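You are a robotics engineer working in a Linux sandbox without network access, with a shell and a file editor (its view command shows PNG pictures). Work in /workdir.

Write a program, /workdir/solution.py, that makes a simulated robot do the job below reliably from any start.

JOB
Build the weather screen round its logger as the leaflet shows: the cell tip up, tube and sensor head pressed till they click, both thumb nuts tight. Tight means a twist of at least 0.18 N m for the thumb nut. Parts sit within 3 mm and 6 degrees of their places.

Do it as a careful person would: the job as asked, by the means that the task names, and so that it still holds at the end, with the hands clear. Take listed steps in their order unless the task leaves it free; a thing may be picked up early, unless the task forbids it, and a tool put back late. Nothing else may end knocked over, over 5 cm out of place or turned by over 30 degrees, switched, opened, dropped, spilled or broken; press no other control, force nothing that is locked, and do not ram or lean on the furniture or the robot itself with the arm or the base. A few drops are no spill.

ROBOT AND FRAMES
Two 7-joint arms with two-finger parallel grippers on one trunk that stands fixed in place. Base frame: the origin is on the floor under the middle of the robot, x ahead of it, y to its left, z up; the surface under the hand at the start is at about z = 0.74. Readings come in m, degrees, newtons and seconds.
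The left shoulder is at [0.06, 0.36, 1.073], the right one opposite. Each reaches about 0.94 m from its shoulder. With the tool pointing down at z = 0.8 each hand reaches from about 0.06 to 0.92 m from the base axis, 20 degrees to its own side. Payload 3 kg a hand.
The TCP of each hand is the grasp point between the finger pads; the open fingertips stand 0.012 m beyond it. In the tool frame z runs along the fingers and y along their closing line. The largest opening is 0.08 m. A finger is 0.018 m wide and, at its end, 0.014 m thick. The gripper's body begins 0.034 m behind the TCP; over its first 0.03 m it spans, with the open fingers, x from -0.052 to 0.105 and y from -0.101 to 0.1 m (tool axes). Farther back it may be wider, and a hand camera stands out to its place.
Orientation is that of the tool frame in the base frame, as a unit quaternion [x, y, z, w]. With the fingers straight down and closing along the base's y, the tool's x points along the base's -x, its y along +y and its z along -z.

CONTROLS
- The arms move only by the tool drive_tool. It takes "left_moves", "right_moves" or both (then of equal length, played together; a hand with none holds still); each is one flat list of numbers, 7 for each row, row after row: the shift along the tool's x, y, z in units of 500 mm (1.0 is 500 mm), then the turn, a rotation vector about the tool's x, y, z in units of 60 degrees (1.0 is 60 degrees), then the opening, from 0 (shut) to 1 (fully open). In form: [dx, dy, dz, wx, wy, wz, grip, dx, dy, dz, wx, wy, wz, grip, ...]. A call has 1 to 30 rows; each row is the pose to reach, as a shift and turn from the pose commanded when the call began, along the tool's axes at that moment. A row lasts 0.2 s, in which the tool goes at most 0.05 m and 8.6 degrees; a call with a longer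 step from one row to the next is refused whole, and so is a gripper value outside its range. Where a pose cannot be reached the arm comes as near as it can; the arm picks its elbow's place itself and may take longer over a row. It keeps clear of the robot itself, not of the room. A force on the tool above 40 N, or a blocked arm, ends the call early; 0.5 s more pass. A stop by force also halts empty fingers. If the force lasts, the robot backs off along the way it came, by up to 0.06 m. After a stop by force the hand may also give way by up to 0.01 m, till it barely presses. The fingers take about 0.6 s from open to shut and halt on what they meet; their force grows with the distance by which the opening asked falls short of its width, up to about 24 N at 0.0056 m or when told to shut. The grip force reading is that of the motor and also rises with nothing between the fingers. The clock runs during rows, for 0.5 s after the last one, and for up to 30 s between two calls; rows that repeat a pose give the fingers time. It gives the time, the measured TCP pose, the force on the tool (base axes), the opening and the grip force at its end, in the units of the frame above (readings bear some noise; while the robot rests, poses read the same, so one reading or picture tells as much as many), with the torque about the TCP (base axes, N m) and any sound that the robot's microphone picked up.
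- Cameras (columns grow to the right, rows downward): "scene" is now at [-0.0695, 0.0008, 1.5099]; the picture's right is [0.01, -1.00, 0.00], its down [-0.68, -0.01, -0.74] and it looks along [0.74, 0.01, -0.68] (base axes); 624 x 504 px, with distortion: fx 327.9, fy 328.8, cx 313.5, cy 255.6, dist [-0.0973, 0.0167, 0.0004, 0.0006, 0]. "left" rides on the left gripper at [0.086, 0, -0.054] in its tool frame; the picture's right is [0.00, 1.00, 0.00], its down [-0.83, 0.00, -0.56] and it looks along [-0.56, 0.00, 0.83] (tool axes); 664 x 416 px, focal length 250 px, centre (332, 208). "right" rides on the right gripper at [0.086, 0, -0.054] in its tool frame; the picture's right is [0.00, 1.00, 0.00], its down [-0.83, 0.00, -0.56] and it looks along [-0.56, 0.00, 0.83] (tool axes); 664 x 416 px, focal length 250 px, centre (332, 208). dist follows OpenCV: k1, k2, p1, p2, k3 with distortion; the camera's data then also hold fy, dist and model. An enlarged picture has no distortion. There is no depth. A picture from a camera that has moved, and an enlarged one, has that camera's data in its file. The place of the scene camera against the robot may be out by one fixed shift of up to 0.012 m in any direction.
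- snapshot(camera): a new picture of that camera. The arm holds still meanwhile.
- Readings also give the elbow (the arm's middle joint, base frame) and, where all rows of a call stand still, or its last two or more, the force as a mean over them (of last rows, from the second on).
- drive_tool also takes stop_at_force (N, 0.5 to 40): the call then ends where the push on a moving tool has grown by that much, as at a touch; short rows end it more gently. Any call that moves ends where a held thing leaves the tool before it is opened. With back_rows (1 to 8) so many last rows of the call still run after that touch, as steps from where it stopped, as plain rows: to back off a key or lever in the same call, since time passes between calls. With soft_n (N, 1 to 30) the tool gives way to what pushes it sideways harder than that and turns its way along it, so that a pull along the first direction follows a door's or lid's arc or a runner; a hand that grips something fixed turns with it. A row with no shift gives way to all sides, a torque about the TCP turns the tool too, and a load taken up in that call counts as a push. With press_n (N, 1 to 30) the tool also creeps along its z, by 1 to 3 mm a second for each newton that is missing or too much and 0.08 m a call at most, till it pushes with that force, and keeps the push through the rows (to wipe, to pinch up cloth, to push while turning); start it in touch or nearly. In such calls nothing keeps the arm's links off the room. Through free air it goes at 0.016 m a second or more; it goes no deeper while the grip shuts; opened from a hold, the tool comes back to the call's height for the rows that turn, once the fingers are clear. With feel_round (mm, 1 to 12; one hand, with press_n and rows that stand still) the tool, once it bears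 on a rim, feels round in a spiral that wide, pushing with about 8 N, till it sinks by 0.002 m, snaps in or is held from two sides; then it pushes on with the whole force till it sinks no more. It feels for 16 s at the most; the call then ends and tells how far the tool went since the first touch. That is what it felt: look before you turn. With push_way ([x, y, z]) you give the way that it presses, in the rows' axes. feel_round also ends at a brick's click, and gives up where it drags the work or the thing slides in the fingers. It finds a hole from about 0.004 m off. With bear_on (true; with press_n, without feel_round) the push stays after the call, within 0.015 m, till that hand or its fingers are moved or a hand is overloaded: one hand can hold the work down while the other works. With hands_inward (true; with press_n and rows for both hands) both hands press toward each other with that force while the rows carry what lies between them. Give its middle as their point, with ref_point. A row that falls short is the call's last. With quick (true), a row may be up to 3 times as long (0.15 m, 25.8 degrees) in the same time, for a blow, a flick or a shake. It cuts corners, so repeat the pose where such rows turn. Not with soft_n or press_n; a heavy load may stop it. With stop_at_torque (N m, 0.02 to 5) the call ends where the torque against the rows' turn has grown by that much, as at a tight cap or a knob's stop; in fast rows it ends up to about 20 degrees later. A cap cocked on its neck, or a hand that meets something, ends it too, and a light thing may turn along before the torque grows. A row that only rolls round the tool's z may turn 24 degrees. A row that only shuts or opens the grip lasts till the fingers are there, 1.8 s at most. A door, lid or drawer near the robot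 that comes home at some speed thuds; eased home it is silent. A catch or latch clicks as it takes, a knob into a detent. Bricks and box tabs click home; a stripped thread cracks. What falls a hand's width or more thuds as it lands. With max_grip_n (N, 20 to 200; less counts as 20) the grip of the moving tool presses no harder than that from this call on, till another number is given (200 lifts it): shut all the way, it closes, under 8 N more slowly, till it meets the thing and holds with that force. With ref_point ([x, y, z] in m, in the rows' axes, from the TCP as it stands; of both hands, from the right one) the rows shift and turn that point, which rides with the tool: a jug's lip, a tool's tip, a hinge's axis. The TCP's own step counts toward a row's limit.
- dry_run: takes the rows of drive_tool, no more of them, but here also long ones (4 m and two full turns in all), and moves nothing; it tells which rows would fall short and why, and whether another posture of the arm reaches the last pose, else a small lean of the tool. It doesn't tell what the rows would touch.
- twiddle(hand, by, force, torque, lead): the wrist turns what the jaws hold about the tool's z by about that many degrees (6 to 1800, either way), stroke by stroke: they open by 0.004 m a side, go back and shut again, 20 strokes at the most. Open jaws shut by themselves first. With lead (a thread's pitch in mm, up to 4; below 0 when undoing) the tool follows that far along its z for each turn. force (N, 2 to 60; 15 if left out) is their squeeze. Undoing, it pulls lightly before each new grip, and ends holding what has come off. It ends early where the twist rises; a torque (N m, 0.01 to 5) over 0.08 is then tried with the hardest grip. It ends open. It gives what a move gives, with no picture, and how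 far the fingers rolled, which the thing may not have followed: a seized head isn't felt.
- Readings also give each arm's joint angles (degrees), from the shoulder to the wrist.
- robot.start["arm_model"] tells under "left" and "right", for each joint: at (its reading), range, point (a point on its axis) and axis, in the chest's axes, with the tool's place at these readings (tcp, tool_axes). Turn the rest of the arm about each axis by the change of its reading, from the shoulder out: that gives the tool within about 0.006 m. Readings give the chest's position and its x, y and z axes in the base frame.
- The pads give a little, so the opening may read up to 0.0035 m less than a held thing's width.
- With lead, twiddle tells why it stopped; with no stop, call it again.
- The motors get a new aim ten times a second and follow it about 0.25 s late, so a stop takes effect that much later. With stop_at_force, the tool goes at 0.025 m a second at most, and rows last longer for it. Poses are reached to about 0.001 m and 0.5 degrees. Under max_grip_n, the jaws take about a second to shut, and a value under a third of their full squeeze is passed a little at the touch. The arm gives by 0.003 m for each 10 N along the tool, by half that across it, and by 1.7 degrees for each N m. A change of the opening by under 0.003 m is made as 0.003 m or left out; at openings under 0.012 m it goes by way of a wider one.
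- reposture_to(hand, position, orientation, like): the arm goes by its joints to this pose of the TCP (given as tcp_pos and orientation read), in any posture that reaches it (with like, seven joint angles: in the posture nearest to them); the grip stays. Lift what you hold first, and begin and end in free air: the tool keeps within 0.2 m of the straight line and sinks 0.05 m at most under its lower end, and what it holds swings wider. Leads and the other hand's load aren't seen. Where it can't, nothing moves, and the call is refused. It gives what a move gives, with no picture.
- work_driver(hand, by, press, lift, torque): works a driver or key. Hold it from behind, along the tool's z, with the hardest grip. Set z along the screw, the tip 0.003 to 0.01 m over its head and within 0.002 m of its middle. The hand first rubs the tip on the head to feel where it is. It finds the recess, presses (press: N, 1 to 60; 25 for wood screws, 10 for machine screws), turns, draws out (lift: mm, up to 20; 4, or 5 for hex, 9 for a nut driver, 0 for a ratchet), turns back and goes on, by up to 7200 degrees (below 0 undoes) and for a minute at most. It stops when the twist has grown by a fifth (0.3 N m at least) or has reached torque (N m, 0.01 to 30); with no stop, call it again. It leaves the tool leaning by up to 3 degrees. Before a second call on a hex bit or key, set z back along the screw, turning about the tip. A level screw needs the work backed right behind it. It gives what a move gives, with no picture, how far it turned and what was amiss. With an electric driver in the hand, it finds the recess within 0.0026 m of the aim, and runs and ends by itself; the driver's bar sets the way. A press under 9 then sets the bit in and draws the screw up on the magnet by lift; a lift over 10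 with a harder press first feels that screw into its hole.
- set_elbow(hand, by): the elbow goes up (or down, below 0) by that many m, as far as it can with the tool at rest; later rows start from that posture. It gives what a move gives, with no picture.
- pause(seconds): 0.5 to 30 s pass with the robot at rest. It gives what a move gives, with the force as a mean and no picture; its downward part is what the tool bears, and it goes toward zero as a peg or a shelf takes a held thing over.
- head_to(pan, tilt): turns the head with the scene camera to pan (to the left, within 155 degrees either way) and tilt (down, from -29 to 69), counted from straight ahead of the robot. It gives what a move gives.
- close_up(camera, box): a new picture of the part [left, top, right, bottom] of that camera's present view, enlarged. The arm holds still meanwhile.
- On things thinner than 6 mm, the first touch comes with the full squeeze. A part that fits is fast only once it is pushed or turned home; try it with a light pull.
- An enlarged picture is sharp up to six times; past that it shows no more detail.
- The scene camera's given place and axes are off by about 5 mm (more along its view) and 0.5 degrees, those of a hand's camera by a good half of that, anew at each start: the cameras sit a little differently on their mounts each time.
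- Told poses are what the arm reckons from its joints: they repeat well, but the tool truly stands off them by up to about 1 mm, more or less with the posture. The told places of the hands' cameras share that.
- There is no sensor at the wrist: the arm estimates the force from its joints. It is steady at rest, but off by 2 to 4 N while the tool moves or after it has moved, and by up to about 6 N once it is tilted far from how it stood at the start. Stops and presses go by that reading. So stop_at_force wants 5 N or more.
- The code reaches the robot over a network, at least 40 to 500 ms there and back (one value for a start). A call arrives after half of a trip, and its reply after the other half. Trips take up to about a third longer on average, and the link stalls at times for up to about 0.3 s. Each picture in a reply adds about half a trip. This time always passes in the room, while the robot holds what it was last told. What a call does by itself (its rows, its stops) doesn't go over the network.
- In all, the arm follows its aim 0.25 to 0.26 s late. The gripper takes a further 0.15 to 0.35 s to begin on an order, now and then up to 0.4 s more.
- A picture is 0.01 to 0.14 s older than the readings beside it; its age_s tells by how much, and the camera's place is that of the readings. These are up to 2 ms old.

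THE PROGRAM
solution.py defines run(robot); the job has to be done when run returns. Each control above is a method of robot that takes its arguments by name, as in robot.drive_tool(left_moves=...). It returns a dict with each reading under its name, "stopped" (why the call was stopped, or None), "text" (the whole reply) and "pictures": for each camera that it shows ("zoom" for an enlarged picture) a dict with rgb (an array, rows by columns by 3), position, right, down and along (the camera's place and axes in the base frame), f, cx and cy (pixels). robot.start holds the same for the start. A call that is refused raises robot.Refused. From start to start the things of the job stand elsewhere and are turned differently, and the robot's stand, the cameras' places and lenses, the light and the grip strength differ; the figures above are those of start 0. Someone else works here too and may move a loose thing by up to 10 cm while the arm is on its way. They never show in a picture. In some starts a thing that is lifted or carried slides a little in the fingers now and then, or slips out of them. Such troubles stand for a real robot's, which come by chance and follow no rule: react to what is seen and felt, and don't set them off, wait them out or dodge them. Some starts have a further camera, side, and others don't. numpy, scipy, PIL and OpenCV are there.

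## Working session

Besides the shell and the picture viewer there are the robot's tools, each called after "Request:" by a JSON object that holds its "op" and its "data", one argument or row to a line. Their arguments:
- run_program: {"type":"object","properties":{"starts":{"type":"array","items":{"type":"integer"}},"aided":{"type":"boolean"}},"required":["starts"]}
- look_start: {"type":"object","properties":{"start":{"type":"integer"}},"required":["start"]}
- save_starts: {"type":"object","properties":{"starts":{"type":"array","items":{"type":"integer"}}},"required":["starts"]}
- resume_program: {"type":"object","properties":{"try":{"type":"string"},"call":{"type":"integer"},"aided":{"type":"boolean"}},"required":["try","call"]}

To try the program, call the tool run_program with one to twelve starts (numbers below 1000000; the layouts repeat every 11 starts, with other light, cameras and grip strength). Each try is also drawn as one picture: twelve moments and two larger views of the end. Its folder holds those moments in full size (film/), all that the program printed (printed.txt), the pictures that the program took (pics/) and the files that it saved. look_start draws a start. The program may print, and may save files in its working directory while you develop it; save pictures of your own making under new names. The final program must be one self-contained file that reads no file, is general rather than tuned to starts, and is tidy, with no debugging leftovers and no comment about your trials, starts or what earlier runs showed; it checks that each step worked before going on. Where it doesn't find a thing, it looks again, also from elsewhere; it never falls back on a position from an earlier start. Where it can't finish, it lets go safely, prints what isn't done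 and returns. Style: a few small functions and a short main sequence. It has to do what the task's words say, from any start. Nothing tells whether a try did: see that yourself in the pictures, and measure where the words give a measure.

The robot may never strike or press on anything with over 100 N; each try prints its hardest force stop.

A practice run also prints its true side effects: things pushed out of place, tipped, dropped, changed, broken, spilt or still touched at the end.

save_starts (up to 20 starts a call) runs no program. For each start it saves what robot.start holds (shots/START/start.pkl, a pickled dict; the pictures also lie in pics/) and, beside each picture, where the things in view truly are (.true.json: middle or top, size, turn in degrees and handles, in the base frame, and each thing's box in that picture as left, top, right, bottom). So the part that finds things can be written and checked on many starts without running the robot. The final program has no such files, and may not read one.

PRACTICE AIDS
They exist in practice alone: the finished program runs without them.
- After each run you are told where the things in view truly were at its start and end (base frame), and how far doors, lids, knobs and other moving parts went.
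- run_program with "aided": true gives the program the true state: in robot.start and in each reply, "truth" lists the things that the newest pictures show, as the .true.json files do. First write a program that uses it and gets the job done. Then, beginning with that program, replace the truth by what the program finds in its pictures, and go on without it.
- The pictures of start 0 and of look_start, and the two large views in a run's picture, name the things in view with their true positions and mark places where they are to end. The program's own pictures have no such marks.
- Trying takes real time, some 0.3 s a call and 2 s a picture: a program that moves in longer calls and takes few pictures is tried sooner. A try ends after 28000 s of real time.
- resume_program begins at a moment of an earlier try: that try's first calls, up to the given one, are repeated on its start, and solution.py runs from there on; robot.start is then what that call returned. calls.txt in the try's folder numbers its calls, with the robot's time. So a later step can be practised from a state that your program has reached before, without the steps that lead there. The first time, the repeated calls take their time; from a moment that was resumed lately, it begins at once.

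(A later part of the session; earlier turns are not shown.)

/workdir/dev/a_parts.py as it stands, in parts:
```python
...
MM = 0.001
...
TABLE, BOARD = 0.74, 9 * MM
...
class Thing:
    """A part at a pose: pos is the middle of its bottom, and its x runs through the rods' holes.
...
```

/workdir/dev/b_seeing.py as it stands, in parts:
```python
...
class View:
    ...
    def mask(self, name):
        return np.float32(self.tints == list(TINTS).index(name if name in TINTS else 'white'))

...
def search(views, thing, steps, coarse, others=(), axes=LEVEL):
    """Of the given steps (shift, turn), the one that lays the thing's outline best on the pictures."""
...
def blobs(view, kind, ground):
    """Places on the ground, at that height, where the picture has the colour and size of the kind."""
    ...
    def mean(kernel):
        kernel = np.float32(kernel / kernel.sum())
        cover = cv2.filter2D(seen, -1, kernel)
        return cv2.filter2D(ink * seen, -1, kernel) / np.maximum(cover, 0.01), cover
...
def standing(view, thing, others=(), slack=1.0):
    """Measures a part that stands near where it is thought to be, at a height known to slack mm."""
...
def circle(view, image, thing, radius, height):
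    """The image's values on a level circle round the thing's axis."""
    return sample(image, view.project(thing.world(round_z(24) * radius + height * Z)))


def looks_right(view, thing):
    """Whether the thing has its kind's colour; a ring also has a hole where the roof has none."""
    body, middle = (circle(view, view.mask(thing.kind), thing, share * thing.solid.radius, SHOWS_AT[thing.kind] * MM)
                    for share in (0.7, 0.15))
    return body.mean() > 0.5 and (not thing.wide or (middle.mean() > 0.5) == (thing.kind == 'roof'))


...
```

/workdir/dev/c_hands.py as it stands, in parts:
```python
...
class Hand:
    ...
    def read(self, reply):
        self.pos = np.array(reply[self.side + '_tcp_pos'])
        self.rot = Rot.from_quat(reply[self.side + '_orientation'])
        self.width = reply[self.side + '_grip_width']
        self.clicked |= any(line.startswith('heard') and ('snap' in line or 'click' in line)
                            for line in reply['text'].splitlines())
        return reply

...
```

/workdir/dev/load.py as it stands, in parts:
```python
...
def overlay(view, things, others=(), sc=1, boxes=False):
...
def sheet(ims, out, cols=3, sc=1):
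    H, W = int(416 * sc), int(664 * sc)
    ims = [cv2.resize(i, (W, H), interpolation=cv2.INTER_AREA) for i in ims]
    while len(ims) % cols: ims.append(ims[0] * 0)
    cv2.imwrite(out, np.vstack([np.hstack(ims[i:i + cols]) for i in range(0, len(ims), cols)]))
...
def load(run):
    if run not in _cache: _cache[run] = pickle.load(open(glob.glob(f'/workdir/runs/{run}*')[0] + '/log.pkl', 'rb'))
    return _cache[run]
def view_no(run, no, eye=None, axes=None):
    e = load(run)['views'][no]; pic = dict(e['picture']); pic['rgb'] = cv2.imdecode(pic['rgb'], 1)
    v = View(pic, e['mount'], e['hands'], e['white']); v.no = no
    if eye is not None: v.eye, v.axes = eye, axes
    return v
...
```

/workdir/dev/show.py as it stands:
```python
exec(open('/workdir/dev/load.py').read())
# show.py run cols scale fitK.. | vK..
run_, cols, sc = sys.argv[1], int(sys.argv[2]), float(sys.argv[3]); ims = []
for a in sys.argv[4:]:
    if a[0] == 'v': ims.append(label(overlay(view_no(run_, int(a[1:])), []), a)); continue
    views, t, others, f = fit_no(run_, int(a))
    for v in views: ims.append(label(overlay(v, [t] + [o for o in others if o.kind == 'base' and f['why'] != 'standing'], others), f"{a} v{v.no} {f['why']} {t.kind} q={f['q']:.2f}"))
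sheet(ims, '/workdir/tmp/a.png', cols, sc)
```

```bash
cd /workdir; awk '/STEP 12 /{p=1} p' runs/015_start28/log.txt | grep -v aligned | cut -c1-230; cat runs/015_start28/printed.txt | tail -3 | cut -c1-300
```

```text
 400.4 STEP 12 Step(kind='tube', x=0, home=30.7, mouth=52.5) call 282
 400.4  plan tube [ 951.  -393.1  749.8] tilt [ 0.8 -0.6] yaw 0.0 ('right', '(-0,40)', '(24,40)')
 409.0   fit81 v[65] standing q=0.69 tube [ 949.8 -392.3  749. ] tilt [ 2.  -0.2] yaw -0.0
 412.1   lower 14.9 -> 15.4
 420.5   fit84 v[66, 67] sight q=0.70 tube [789.9 -19.6 887.8] tilt [-2.  -0.9] yaw 23.7
 420.5   sight: shift [2.1 0.5 0.4] in base [  0.3   1.8 147.6] dyaw -77.4 w 18.5
 425.0   lower 9.0 -> 8.9
 427.0   lower 16.9 -> 15.4
 430.2    #300 right [789.2 -19.1 873.1] w 18.5 F [-9.5, -0.1, 28.8] ['heard: snap']
 434.7   fit86 v[68] height_of q=0.69 tube [786.5 -19.6 770.4] tilt [ 1. -0.] yaw -78.9
 434.7   height -0.5
 434.7 STEP 13 Step(kind='cell', x=0, home=111, mouth=125.7) call 304
 434.7  plan cell [ 830.8 -389.1  748.6] tilt [0. 0.] yaw 0.0 ('right', '(-0,10)', '(24,10)')
 439.5   fit87 v[69] standing q=0.74 cell [ 831.  -388.1  749.2] tilt [0. 0.] yaw 0.0
 442.5   lower 14.4 -> 14.2
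 450.7   fit90 v[70, 71] sight q=0.80 cell [788.7 -19.4 887.8] tilt [-2.1 -0.7] yaw 24.4
 450.7   sight: shift [-0.8 -0.3 -1.1] in base [ -0.1   0.6 147.6] dyaw -76.6 w 12.9
 454.5   lower 9.0 -> 6.6
 458.1   fit93 v[72, 73] sight q=0.79 cell [788.3 -19.3 889.1] tilt [-0.6 -0.2] yaw 24.3
 458.1   sight: shift [ 0.2 -0.1  0.2] in base [ -0.3   0.2 149. ] dyaw -76.8 w 12.9
 462.1   lower 9.3 -> 9.0
 463.7   lower 10.0 -> 9.5
 466.1   fit95 v[74] height_of q=0.85 cell [788.  -19.9 850.9] tilt [0.2 0.2] yaw -78.9
 466.1   height -0.3
 466.1 STEP 14 Step(kind='head', x=0, home=117.5, mouth=135.3) call 329
 466.1  plan head [ 871.1 -435.6  749.6] tilt [0. 0.] yaw 0.0 ('right', '(16,20)', '(24,20)')
 471.1   fit96 v[75] standing q=0.94 head [ 869.5 -434.9  750.4] tilt [0. 0.] yaw 0.0
 474.3   lower 17.7 -> 16.9
 483.2   fit99 v[76, 77] sight q=0.93 head [788.7 -18.9 887.3] tilt [-0.6  0.3] yaw 8.2
 483.2   sight: shift [ 0.4  0.3 -1. ] in base [ -0.6   0.8 147.1] dyaw 87.1 w 25.9
 487.0   lower 8.8 -> 8.5
 488.9   lower 13.1 -> 11.5
 492.1    #345 right [787.3 -19.7 884.8] w 25.9 F [-11.1, -4.7, 28.1] ['heard: snap']
 496.5   fit101 v[78] height_of q=0.84 head [787.8 -19.3 857.8] tilt [ 0.4 -0.6] yaw -78.9
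 496.5   height 0.1
 496.5 STEP 15 Step(kind='spacer', x=-43, home=104.2, mouth=136.5) call 349
 496.5  plan spacer [ 665.7 -327.2  748.9] tilt [0. 0.] yaw 0.0 ('right', '(-0,15)', '(80,15)')
 501.3   fit102 v[79] standing q=0.88 spacer [ 664.9 -326.6  750.2] tilt [0. 0.] yaw 0.0
 504.5   lower 17.6 -> 17.4
 513.3   fit105 v[80, 81] sight q=0.77 spacer [780.2  21.8 891.9] tilt [-0.3  1.6] yaw 80.4
 513.3   sight: shift [-0.1 -0.3 -0.9] in base [-42.2   0.2 151.7] dyaw -20.7 w 12.2
 517.0   lower 8.8 -> 8.8
 519.9   lower 27.3 -> 27.1
 522.2   fit107 v[82] height_of q=0.77 spacer [780.1  22.6 844.4] tilt [-0.7 -0.4] yaw -78.9
 522.2   height 0.0
 522.2 STEP 16 Step(kind='spacer', x=43, home=104.2, mouth=136.5) call 367
 522.2  plan spacer [ 615.2 -328.8  749. ] tilt [0. 0.] yaw 0.0 ('right', '(-0,15)', '(80,15)')
 528.7   fit108 v[83] standing q=0.88 spacer [ 614.6 -328.6  750.2] tilt [0. 0.] yaw 0.0
 531.9   lower 16.9 -> 16.4
 540.5   fit111 v[84, 85] sight q=0.80 spacer [795.9 -61.5 891.5] tilt [-0.1 -1. ] yaw 80.2
 540.5   sight: shift [-0.5  0.4 -1.3] in base [ 42.6  -0.4 151.3] dyaw -20.9 w 12.2
 544.5   lower 9.3 -> 9.0
 547.3   lower 27.6 -> 26.8
 549.7   fit113 v[86] height_of q=0.88 spacer [796.6 -61.8 844.6] tilt [ 0.3 -1.2] yaw -78.9
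 549.7   height 0.2
 549.7 STEP 17 Step(kind='roof', x=0, home=108.2, mouth=124.3) call 386
 549.7  plan roof [ 810.1 -202.4  739.7] tilt [0. 0.] yaw -76.9 ('right', '(40,15)', '(38,15)')
 555.4   fit114 v[87] standing q=0.83 roof [ 808.4 -202.5  740.8] tilt [0. 0.] yaw -76.9
 558.7   lower 17.8 -> 17.9
 566.6   fit117 v[88, 89] sight q=0.62 roof [787.4 -19.3 892.7] tilt [-0.6 -0.1] yaw -78.6
 566.6   sight: shift [-0.3  0.5  0.2] in base [ -0.5  -0.7 152.5] dyaw 0.3 w 37.4
 571.0   lower 9.1 -> 8.8
 572.6   lower 11.4 -> 10.6
 574.8   fit119 v[90] height_of q=0.73 roof [788.7 -20.  848.2] tilt [-0.1  0. ] yaw -78.9
 574.8   height -0.2
 574.8 STEP 18 Step(kind='nut', x=-43, home=129, mouth=136.5) call 405
 574.8  plan nut [ 929.8 -339.   748.6] tilt [0. 0.] yaw 0.0 ('right', '(-8,35)', '(24,35)')
 579.5   fit120 v[91] standing q=0.82 nut [ 927.7 -337.6  750.1] tilt [0. 0.] yaw 0.0
 583.9   lower 17.0 -> 16.7
 592.7   fit123 v[92, 93] sight q=0.79 nut [779.6  22.3 898.2] tilt [-0.2  0.8] yaw 31.5
 592.7   sight: shift [-0.8 -0.1 -0.5] in base [-42.8  -0.3 158. ] dyaw -69.5 w 24.1
 596.8   lower 9.0 -> 9.0
 597.8   lower 2.5 -> 1.8
 600.0   fit125 v[94] height_of q=0.80 nut [780.2  22.4 868.9] tilt [-0.   0.1] yaw -78.9
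 600.0   height -0.3
 600.0 STEP 19 Step(kind='nut', x=43, home=129, mouth=136.5) call 424
 600.0  plan nut [ 880.3 -364.1  748.4] tilt [0. 0.] yaw 0.0 ('right', '(-0,15)', '(24,15)')
 605.1   fit126 v[95] standing q=0.77 nut [ 879.7 -363.   749.3] tilt [0. 0.] yaw 0.0
 608.3   lower 18.4 -> 18.4
 616.3   fit129 v[96, 97] sight q=0.63 nut [795.2 -62.3 918.8] tilt [-0.3 -0.3] yaw 24.0
 616.3   sight: shift [-1.3 -0.3 -0.3] in base [ 43.2  -1.2 178.7] dyaw -77.1 w 24.1
 620.1   lower 8.5 -> 7.9
 621.4   lower 3.1 -> 3.0
 623.8   fit131 v[98] height_of q=0.74 nut [796.9 -62.1 869. ] tilt [-0.4 -0.3] yaw -79.0
 623.8   height -0.1
 623.8 STEP 18 Step(kind='nut', x=-43, home=129, mouth=136.5) call 442
 630.3   fit132 v[99] standing q=0.76 nut [781.   22.5 868.7] tilt [0. 0.] yaw -78.9
 633.5   lower 16.0 -> 16.2
 665.8    #449 left [781.   23.1 906.3] w 38.5 F [-1.7, 0.5, 1.2] ['fingers rolled: 540.0']
 720.0    #454 left [780.6  24.1 905.3] w 38.1 F [-2.3, -0.6, -1.0] ['fingers rolled: 540.0']
 754.2    #456 left [780.5  25.1 903.8] w 38.5 F [-1.1, 0.2, 0.3] ['fingers rolled: 540.0']
 809.2    #461 left [780.3  25.8 903. ] w 38.1 F [-0.8, 0.2, 0.9] ['fingers rolled: 540.0']
 824.9    #463 left [780.9  25.1 901.8] w 38.5 F [-1.7, 1.6, -0.2] ['fingers rolled: 12.0', 'stopped: the twist at the wrist rose to the torque asked for']
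 826.1 STEP 19 Step(kind='nut', x=43, home=129, mouth=136.5) call 464
 832.3   fit133 v[100] standing q=0.77 nut [799.8 -57.4 869.4] tilt [0. 0.] yaw -78.9
 835.5   lower 16.0 -> 16.5
 876.7    #471 right [799.  -58.4 906.5] w 38.5 F [0.3, 1.6, 1.3] ['fingers rolled: 540.0']
 920.2    #473 right [798.9 -58.2 904.8] w 38.5 F [0.2, 0.4, 0.5] ['fingers rolled: 540.0']
 962.8    #475 right [798.  -59.1 903.4] w 38.5 F [-0.1, 0.7, 0.1] ['fingers rolled: 540.0']
1005.6    #477 right [797.  -59.8 903.3] w 38.5 F [-1.1, -0.3, 0.6] ['fingers rolled: 540.0']
1022.6    #479 right [796.8 -60.5 903.2] w 38.9 F [-0.5, 2.7, 0.5] ['fingers rolled: 37.0', 'stopped: the twist at the wrist rose to the torque asked for']
The weather screen is built.
cpu 27 []
```

View /workdir/runs/015_start28/film.png

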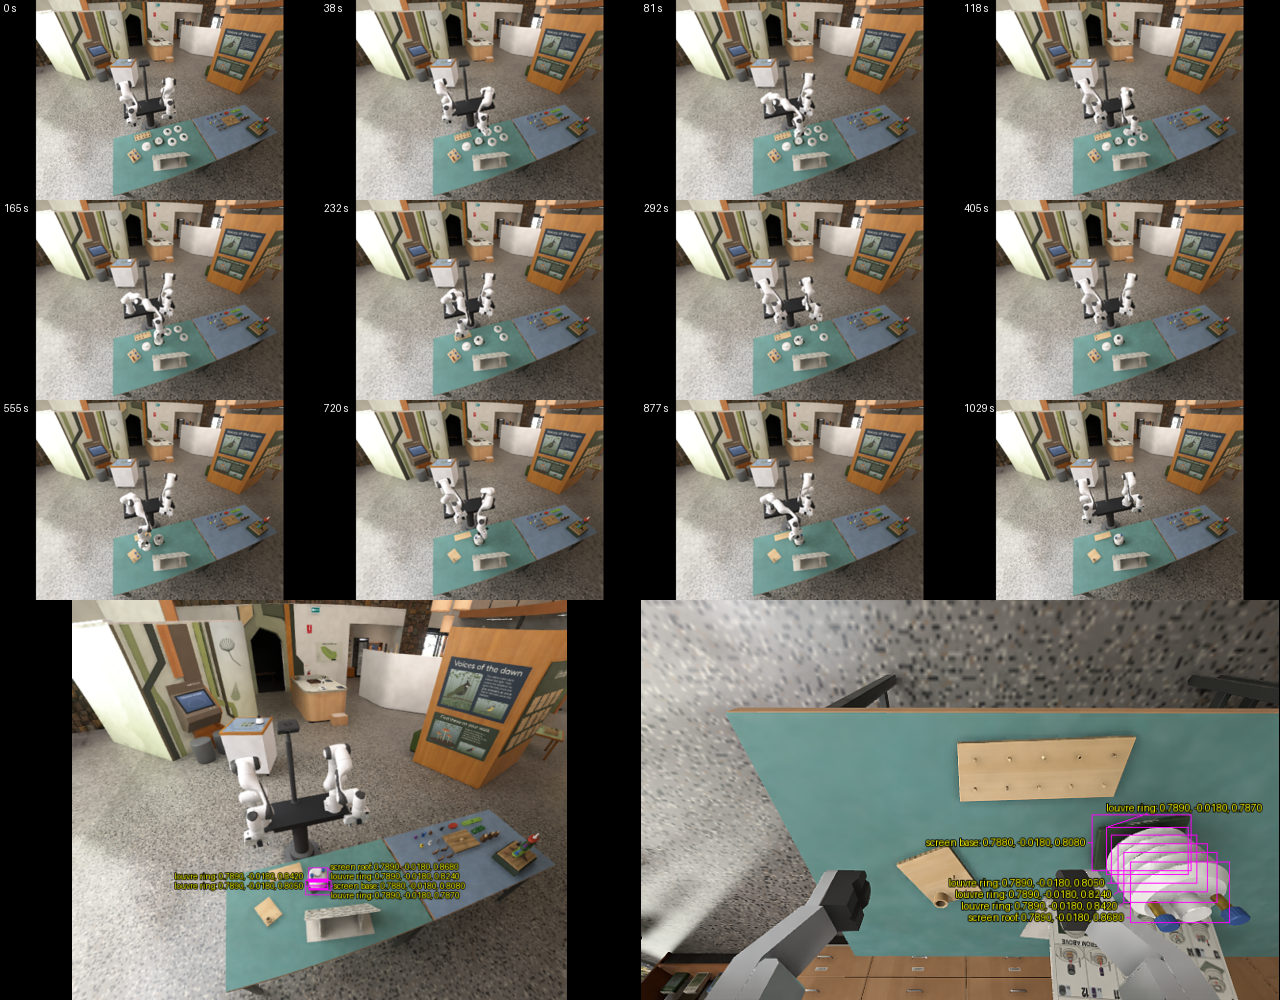

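```bash
cd /workdir && cat > dev/brief.py <<'EOF'
import sys, re, glob
for d in sorted(sum((glob.glob(f'/workdir/runs/{a}*') for a in sys.argv[1:]), [])):
    print('==', d.split('/')[-1]); text = open(d + '/log.txt').read()
    out = []
    for k, chunk in enumerate(re.split(r'(?m)^(?=.*STEP )', text)):
        L = chunk.split('\n')
        if k == 0:
            out += [l for l in L if 'SETBACK' in l or 'Error' in l]; continue
        head = re.search(r"STEP (\d+) Step\(kind='(\w+)'.*call (\d+)", L[0])
        ev = []
        for l in L[1:]:
            m = re.search(r'sight: shift \[(.*?)\] in base \[(.*?)\] dyaw (\S+) w (\S+)', l)
            if m:
                s = [float(x) for x in m.group(1).split()]
                ev.append('s' + ('(%.0f,%.0f,%.0f)' % tuple(s) if max(map(abs, s)) > 2.4 else '') + ('y' + m.group(3) if head.group(2) in ('ring', 'roof') and abs(float(m.group(3))) > 1.5 else ''))
            m = re.search(r'(fit\d+) .* (sight|standing|height_of|lying) q=(\S+)', l)
            if m and float(m.group(3)) < 0.5: ev.append(f'{m.group(1)}:{m.group(2)[:3]}q{m.group(3)}')
            m = re.search(r'lower (\S+) -> (\S+)', l)
            if m and float(m.group(1)) - float(m.group(2)) > 1.6: ev.append(f'L{m.group(1)}>{m.group(2)}')
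            m = re.search(r'height (\S+)$', l)
            if m and (m.group(1) == 'None' or abs(float(m.group(1))) > 0.8): ev.append('h' + m.group(1))
            if ' plan ' in l: ev.append('p' if 'None' not in l else 'pNone')
            if 'survey' in l: ev.append('survey')
            if 'heard' in l: ev.append(re.search(r'heard: (\w+)', l).group(1))
            if 'SETBACK' in l or 'Error' in l: ev.append('\n     ' + l[7:])
            m = re.search(r'rolled: (\S+?)\'', l)
            if m: ev.append('%.0f' % float(m.group(1)) + ('T' if 'torque' in l else ''))
        if ev not in (['p', 's'], ['p', 's', 's']): out.append(f'{head.group(1)} {head.group(2)} #{head.group(3)}: ' + ' '.join(ev))
    print(' | '.join(out))
EOF
python dev/brief.py 015; awk '/STEP 18 /{n++} n>=2' runs/015_start22/log.txt | cut -c1-200; awk '/STEP 18 /{n++} n>=2' runs/015_start25/log.txt | cut -c1-200
```

```text
== 015_start22
1 spacer #60: p fit17:sigq0.45 s fit20:sigq0.48 s(-12,-4,2) s(11,4,-1) s | 4 spacer #129: p s s fit50:sigq0.49 s s | 7 spacer #198: p fit71:sigq0.47 s s s | 10 spacer #263: p fit95:sigq0.48 s s s | 12 tube #308: p s snap | 14 head #352: p s snap | 15 spacer #372: survey p s | 16 spacer #393: survey survey survey survey survey survey survey survey survey survey survey p s | 18 nut #500: 540 540 540 540 61T | 19 nut #522: 540 540 540 540 37T
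== 015_start25
2 ring #81: p sy-1.8 | 12 tube #283: p s snap h-0.9 | 14 head #324: p s snap | 15 spacer #344: p s s s | 18 nut #444: 540 540 540 540 17T | 19 nut #468: 540 540 540 540 28T
== 015_start28
8 ring #196: p fit56:staq0.08 survey p s | 12 tube #282: p s snap | 13 cell #304: p s L9.0>6.6 s | 14 head #329: p s snap | 18 nut #442: 540 540 540 540 12T | 19 nut #464: 540 540 540 540 37T
 788.3 STEP 18 Step(kind='nut', x=-43, home=129, mouth=136.5) call 500
 795.8   fit161 v[129] standing q=0.73 nut [753.   18.5 869.2] tilt [0. 0.] yaw -74.4
 799.5   lower 16.0 -> 16.2
 830.8    #507 left [752.5  18.2 907.9] w 38.4 F [1.3, 0.0, -0.1] ['fingers rolled: 540.0']
 885.1    #512 left [752.3  18.9 906. ] w 38.2 F [0.1, -2.4, -0.8] ['fingers rolled: 540.0']
 918.7    #514 left [752.5  18.5 904.8] w 38.4 F [0.2, -1.1, 0.2] ['fingers rolled: 540.0']
 972.8    #519 left [752.1  18.8 903.8] w 38.1 F [0.9, -0.1, -0.7] ['fingers rolled: 540.0']
 991.3    #521 left [751.7  19.2 903.3] w 38.1 F [1.0, -2.0, -1.0] ['fingers rolled: 61.0', 'stopped: the twist at the wrist rose to the torque asked for']
 992.7 STEP 19 Step(kind='nut', x=43, home=129, mouth=136.5) call 522
 998.8   fit162 v[130] standing q=0.76 nut [775.4 -62.7 868.8] tilt [0. 0.] yaw -74.4
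1002.6   lower 16.0 -> 16.3
1043.1    #529 right [774.2 -63.6 906.3] w 38.2 F [-0.9, 0.9, 0.2] ['fingers rolled: 540.0']
1084.3    #531 right [774.5 -63.8 905.9] w 38.2 F [0.1, 0.4, 0.1] ['fingers rolled: 540.0']
1125.6    #533 right [775.  -63.5 903.7] w 38.1 F [-1.4, -0.2, -1.1] ['fingers rolled: 540.0']
1167.1    #535 right [775.5 -63.6 901.9] w 38.2 F [-1.1, 0.9, 0.1] ['fingers rolled: 540.0']
1183.3    #537 right [774.9 -64.4 902.8] w 38.1 F [-2.2, 0.8, 0.5] ['fingers rolled: 37.0', 'stopped: the twist at the wrist rose to the torque asked for']
 611.1 STEP 18 Step(kind='nut', x=-43, home=129, mouth=136.5) call 444
 617.2   fit137 v[101] standing q=0.72 nut [774.8  24.5 869. ] tilt [0. 0.] yaw -96.6
 620.4   lower 16.0 -> 16.6
 651.6    #451 left [773.9  24.9 907. ] w 38.4 F [-0.4, 0.2, -1.4] ['fingers rolled: 540.0']
 688.3    #453 left [773.8  24.7 905.7] w 38.4 F [1.3, -0.2, -2.0] ['fingers rolled: 540.0']
 741.5    #458 left [773.6  24.5 903.6] w 38.0 F [-0.6, 0.3, -0.5] ['fingers rolled: 540.0']
 777.4    #462 left [773.6  24.8 902.8] w 38.4 F [0.2, 1.4, -1.7] ['fingers rolled: 540.0']
 803.8    #467 left [773.5  25.6 902.5] w 38.0 F [0.2, 1.8, -2.0] ['fingers rolled: 17.0', 'stopped: the twist at the wrist rose to the torque asked for']
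 805.0 STEP 19 Step(kind='nut', x=43, home=129, mouth=136.5) call 468
 811.0   fit138 v[102] standing q=0.63 nut [765.  -59.9 869. ] tilt [0. 0.] yaw -96.6
 814.2   lower 16.0 -> 16.3
 854.2    #475 right [764.2 -60.6 906.3] w 38.4 F [-0.5, 1.3, 0.2] ['fingers rolled: 540.0']
 895.1    #477 right [764.9 -60.2 904.4] w 38.4 F [-0.1, 0.5, 0.3] ['fingers rolled: 540.0']
 935.0    #478 right [763.7 -60.6 902.8] w 38.2 F [-0.7, -0.6, 0.1] ['fingers rolled: 540.0']
 976.3    #480 right [763.9 -60.6 901.3] w 38.2 F [-0.3, 0.2, 1.9] ['fingers rolled: 540.0']
 992.1    #482 right [765.  -59.9 901.9] w 38.0 F [0.6, 0.6, 0.2] ['fingers rolled: 28.0', 'stopped: the twist at the wrist rose to the torque asked for']
```

```bash
cd /workdir && awk '/STEP 1 /{p=1} /STEP 2 /{p=0} p' runs/015_start22/log.txt | cut -c1-160; grep survey runs/015_start22/log.txt | cut -c1-420;  python dev/show.py 015_start22 2 1 17 20 23 && echo ok
```

```text
  97.4 STEP 1 Step(kind='spacer', x=43, home=31.0, mouth=136.5) call 60
  97.4  plan spacer [ 604.2 -174.7  748.7] tilt [0. 0.] yaw 0.0 ('right', '(-0,15)', '(24,15)')
 103.3   fit14 v[19] standing q=0.88 spacer [ 602.5 -175.2  749.8] tilt [0. 0.] yaw 0.0
 107.0   lower 17.7 -> 18.4
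 115.2   fit15 v[20] aligned q=0.71 base [763.1 -22.4 739.9] tilt [-0.   0.1] yaw -74.4
 115.2   fit16 v[21] aligned q=0.62 base [763.5 -22.9 739.4] tilt [-0.1  0.1] yaw -74.4
 115.2   fit17 v[20, 21] sight q=0.45 spacer [775.8 -64.4 889.9] tilt [9.9 4.4] yaw 23.6
 115.2   sight: shift [ 0.9 -0.2  1.1] in base [ 42.9   0.5 149.4] dyaw -81.9 w 12.5
 117.6   fit18 v[22] aligned q=0.84 base [763.3 -22.4 739.8] tilt [0. 0.] yaw -74.4
 117.6   fit19 v[23] aligned q=0.78 base [763.9 -23.1 740.6] tilt [-0. -0.] yaw -74.5
 117.6   fit20 v[22, 23] sight q=0.48 spacer [764.  -68.6 891.1] tilt [4.6 1.8] yaw 24.0
 117.6   sight: shift [-11.5  -4.    1.6] in base [ 43.9 -12.  150.6] dyaw -81.6 w 12.5
 119.8   fit21 v[24] aligned q=0.84 base [763.2 -22.2 739.5] tilt [ 0. -0.] yaw -74.4
 119.8   fit22 v[25] aligned q=0.72 base [763.5 -22.7 739.2] tilt [-0.  0.] yaw -74.4
 119.8   fit23 v[24, 25] sight q=0.77 spacer [786.1 -60.3 887.5] tilt [-13.4  -6.2] yaw 24.0
 119.8   sight: shift [10.9  3.8 -0.8] in base [ 41.8  11.5 147. ] dyaw -81.6 w 12.5
 122.1   fit24 v[26] aligned q=0.79 base [763.2 -22.5 739.9] tilt [-0.  0.] yaw -74.4
 122.1   fit25 v[27] aligned q=0.66 base [763.5 -22.9 739.4] tilt [-0.1  0.1] yaw -74.4
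 122.1   fit26 v[26, 27] sight q=0.85 spacer [776.4 -64.1 888.5] tilt [-3.3 -1.1] yaw 24.1
 122.1   sight: shift [ 1.   0.4 -0.6] in base [ 42.8   1.1 148. ] dyaw -81.5 w 12.5
 128.0   lower 9.4 -> 9.9
 131.4   lower 34.5 -> 34.3
 134.1   fit27 v[28] aligned q=0.74 base [763.9 -23.3 740.8] tilt [0.1 0.1] yaw -74.4
 134.1   fit28 v[28] height_of q=0.90 spacer [775.5 -64.6 771.8] tilt [-0.3  0.3] yaw -74.4
 134.1   height 0.3
  27.6 survey right (0.66, 0.3) head(788,-419,750) spacer(654,-172,749) nut(824,-356,749) spacer(657,-222,749) spacer(604,-175,749) cell(770,-360,748) spacer(666,-373,749) spacer(607,-225,749) spacer(660,-272,749) spacer(663,-322,749) spacer(610,-275,749) roof(809,-225,740)
  32.3 survey right (0.87, 0.3) spacer(654,-172,749) spacer(657,-222,749) spacer(604,-175,749) spacer(666,-373,749) spacer(607,-225,749) spacer(660,-272,749) spacer(663,-322,749) spacer(610,-275,749) head(787,-418,750) nut(822,-355,748) nut(878,-350,748) cell(767,-360,749) roof(807,-224,739) tube(882,-412,749)
  61.4 survey left (0.66, 0.3) spacer(654,-172,749) spacer(657,-222,749) spacer(604,-175,749) spacer(666,-373,749) spacer(607,-225,749) spacer(660,-272,749) spacer(663,-322,749) spacer(610,-275,749) head(787,-418,750) nut(822,-355,748) nut(878,-350,748) cell(767,-360,749) roof(807,-224,739) tube(882,-412,749) ring(672,380,740) ring(649,174,740)
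  66.3 survey left (0.87, 0.3) spacer(654,-172,749) spacer(657,-222,749) spacer(604,-175,749) spacer(666,-373,749) spacer(607,-225,749) spacer(660,-272,749) spacer(663,-322,749) spacer(610,-275,749) head(787,-418,750) nut(822,-355,748) nut(878,-350,748) cell(767,-360,749) roof(807,-224,739) tube(882,-412,749) ring(672,380,740) ring(649,174,740) ring(861,354,740) ring(820,161,740)
 568.5 survey right (0.66, 0.3) nut(878,-350,748) roof(807,-224,739) nut(824,-355,749) spacer(613,-325,749)
 602.9 survey right (0.66, 0.3) nut(878,-350,748) roof(807,-224,739) nut(824,-355,749)
 609.8 survey left (0.66, 0.3) nut(878,-350,748) roof(807,-224,739) nut(824,-355,749)
 616.6 survey right (0.87, 0.3) nut(822,-355,748) nut(878,-351,748) roof(807,-225,739)
 624.0 survey left (0.87, 0.3) nut(822,-355,748) nut(878,-351,748) roof(807,-225,739)
 630.5 survey right (0.76, 0.0) nut(822,-355,748) nut(878,-351,748) roof(807,-225,739)
 637.2 survey left (0.76, 0.0) nut(822,-355,748) nut(878,-351,748) roof(807,-225,739)
 644.0 survey right (0.6, 0.05) nut(822,-355,748) nut(878,-351,748) roof(807,-225,739)
 651.1 survey left (0.6, 0.05) nut(822,-355,748) nut(878,-351,748) roof(807,-225,739)
 658.1 survey right (0.9, 0.1) nut(822,-355,748) nut(878,-351,748) roof(807,-225,739)
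 666.4 survey left (0.9, 0.1) nut(822,-355,748) nut(878,-351,748) roof(807,-225,739)
 674.5 survey right (0.58, 0.45) nut(822,-355,748) nut(878,-351,748) roof(807,-225,739) spacer(617,-375,749)
ok
```

View /workdir/tmp/a.png

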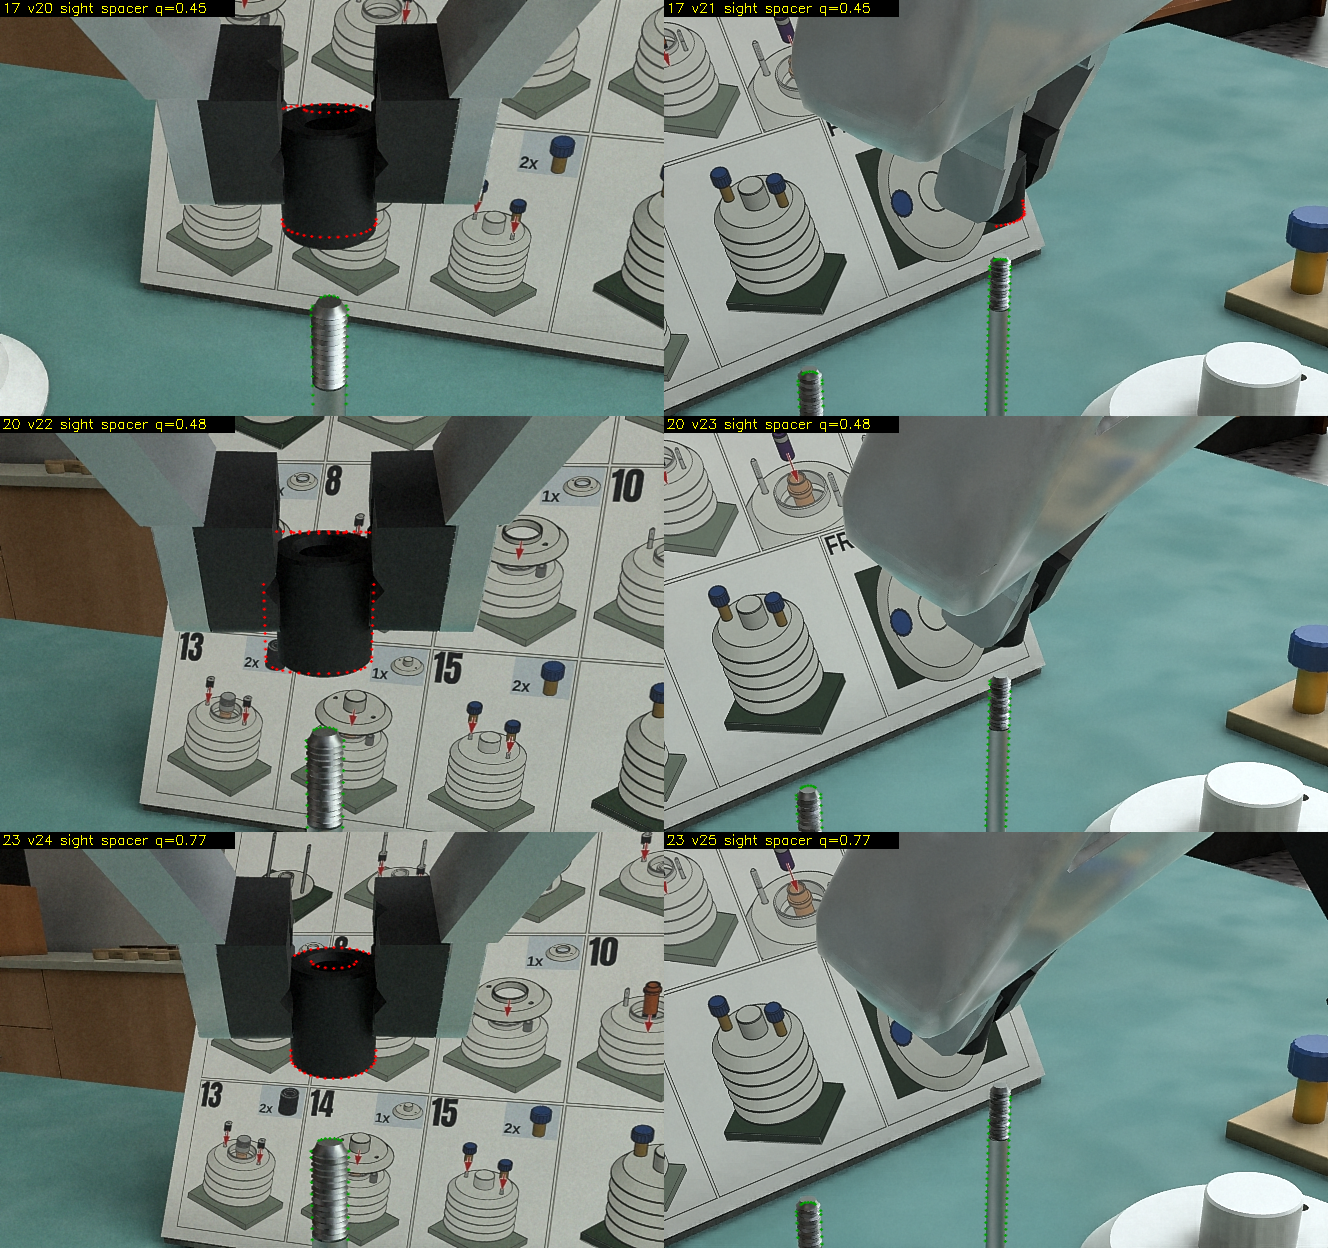

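```bash
cd /workdir && cat > dev/t10.py <<'EOF'
exec(open('/workdir/dev/load.py').read())
run_, no, kind = sys.argv[1], int(sys.argv[2]), sys.argv[3]
view = view_no(run_, no); table = 0.74
things = []
for place in blobs(view, kind, table + BOARD / 2)[:30]:
    thing = Thing(kind, place)
    board, bare = (circle(view, view.mask(name), thing, thing.solid.radius + 9 * MM, 0).mean() for name in ('board', 'table'))
    thing.pos[2] = table + BOARD * (board > 0.5 * bare and not thing.wide)
    thing, q = standing(view, thing)
    print(place * 1000, thing.pos * 1000, 'board %.2f bare %.2f q %.2f' % (board, bare, q), looks_right(view, thing)); things.append(thing)
pal = np.array([(0,0,0),(120,120,120),(160,0,160),(255,0,0),(0,120,255),(255,255,255),(120,200,230),(100,140,0)], np.uint8)
sheet([overlay(view, things, boxes=True), cv2.rotate(pal[view.tints], cv2.ROTATE_180)], '/workdir/tmp/a.png', 2, 1)
EOF
python dev/t10.py 015_start22 6 spacer
```

```text
[ 609.9 -274.9  744.5] [ 610.1 -275.1  748.8] board 1.00 bare 0.00 q 0.91 True
[ 607.1 -224.5  744.5] [ 607.2 -224.9  748.5] board 1.00 bare 0.00 q 0.92 True
[ 660.3 -272.1  744.5] [ 660.5 -272.   748.6] board 0.92 bare 0.00 q 0.92 True
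[ 657.5 -221.7  744.5] [ 657.6 -221.8  748.4] board 0.88 bare 0.00 q 0.96 True
[ 605.7 -172.7  744.5] [ 604.3 -174.6  748.5] board 1.00 bare 0.00 q 0.96 True
[ 663.1 -322.5  744.5] [ 663.5 -322.3  748.5] board 0.90 bare 0.00 q 0.92 True
[ 657.5 -168.5  744.5] [ 654.5 -171.7  748.5] board 1.00 bare 0.00 q 0.99 True
[ 612.7 -323.9  744.5] [ 613.2 -325.2  748.7] board 1.00 bare 0.00 q 0.91 False
[ 614.1 -374.3  744.5] [ 616.2 -375.5  748.5] board 0.88 bare 0.00 q 0.88 False
[ 664.5 -371.5  744.5] [ 666.6 -372.7  748.4] board 0.84 bare 0.00 q 0.93 True
[ 539.9 -144.7  744.5] [ 543.2 -146.   739.8] board 0.07 bare 0.23 q 0.35 True
[ 539.9 -406.5  744.5] [ 540.2 -413.1  739.6] board 0.08 bare 0.28 q 0.42 True
[ 784.9 -410.7  744.5] [ 785.6 -411.3  749. ] board 0.69 bare 0.00 q 0.39 True
[754.1 -71.9 744.5] [755.7 -69.7 740. ] board 0.00 bare 0.60 q 0.17 True
[ 516.1 -217.5  744.5] [ 516.5 -209.3  739.9] board 0.00 bare 0.00 q 0.58 False
[ 539.9 -126.5  744.5] [ 542.8 -118.9  740.2] board 0.08 bare 0.22 q 0.47 True
[ 538.5 -227.3  744.5] [ 543.5 -225.   739.9] board 0.08 bare 0.21 q 0.42 True
[ 724.7 -105.5  744.5] [721.1 -99.4 739.8] board 0.00 bare 0.92 q 0.24 False
[ 518.9 -126.5  744.5] [ 517.6 -126.3  740. ] board 0.00 bare 0.00 q 0.35 False
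[720.5 -90.1 744.5] [718.2 -88.8 739.9] board 0.00 bare 0.81 q 0.20 False
[ 520.3 -174.1  744.5] [ 520.5 -169.5  739.9] board 0.00 bare 0.00 q 0.53 False
[ 541.3 -160.1  744.5] [ 542.6 -155.7  740.2] board 0.08 bare 0.29 q 0.32 True
```

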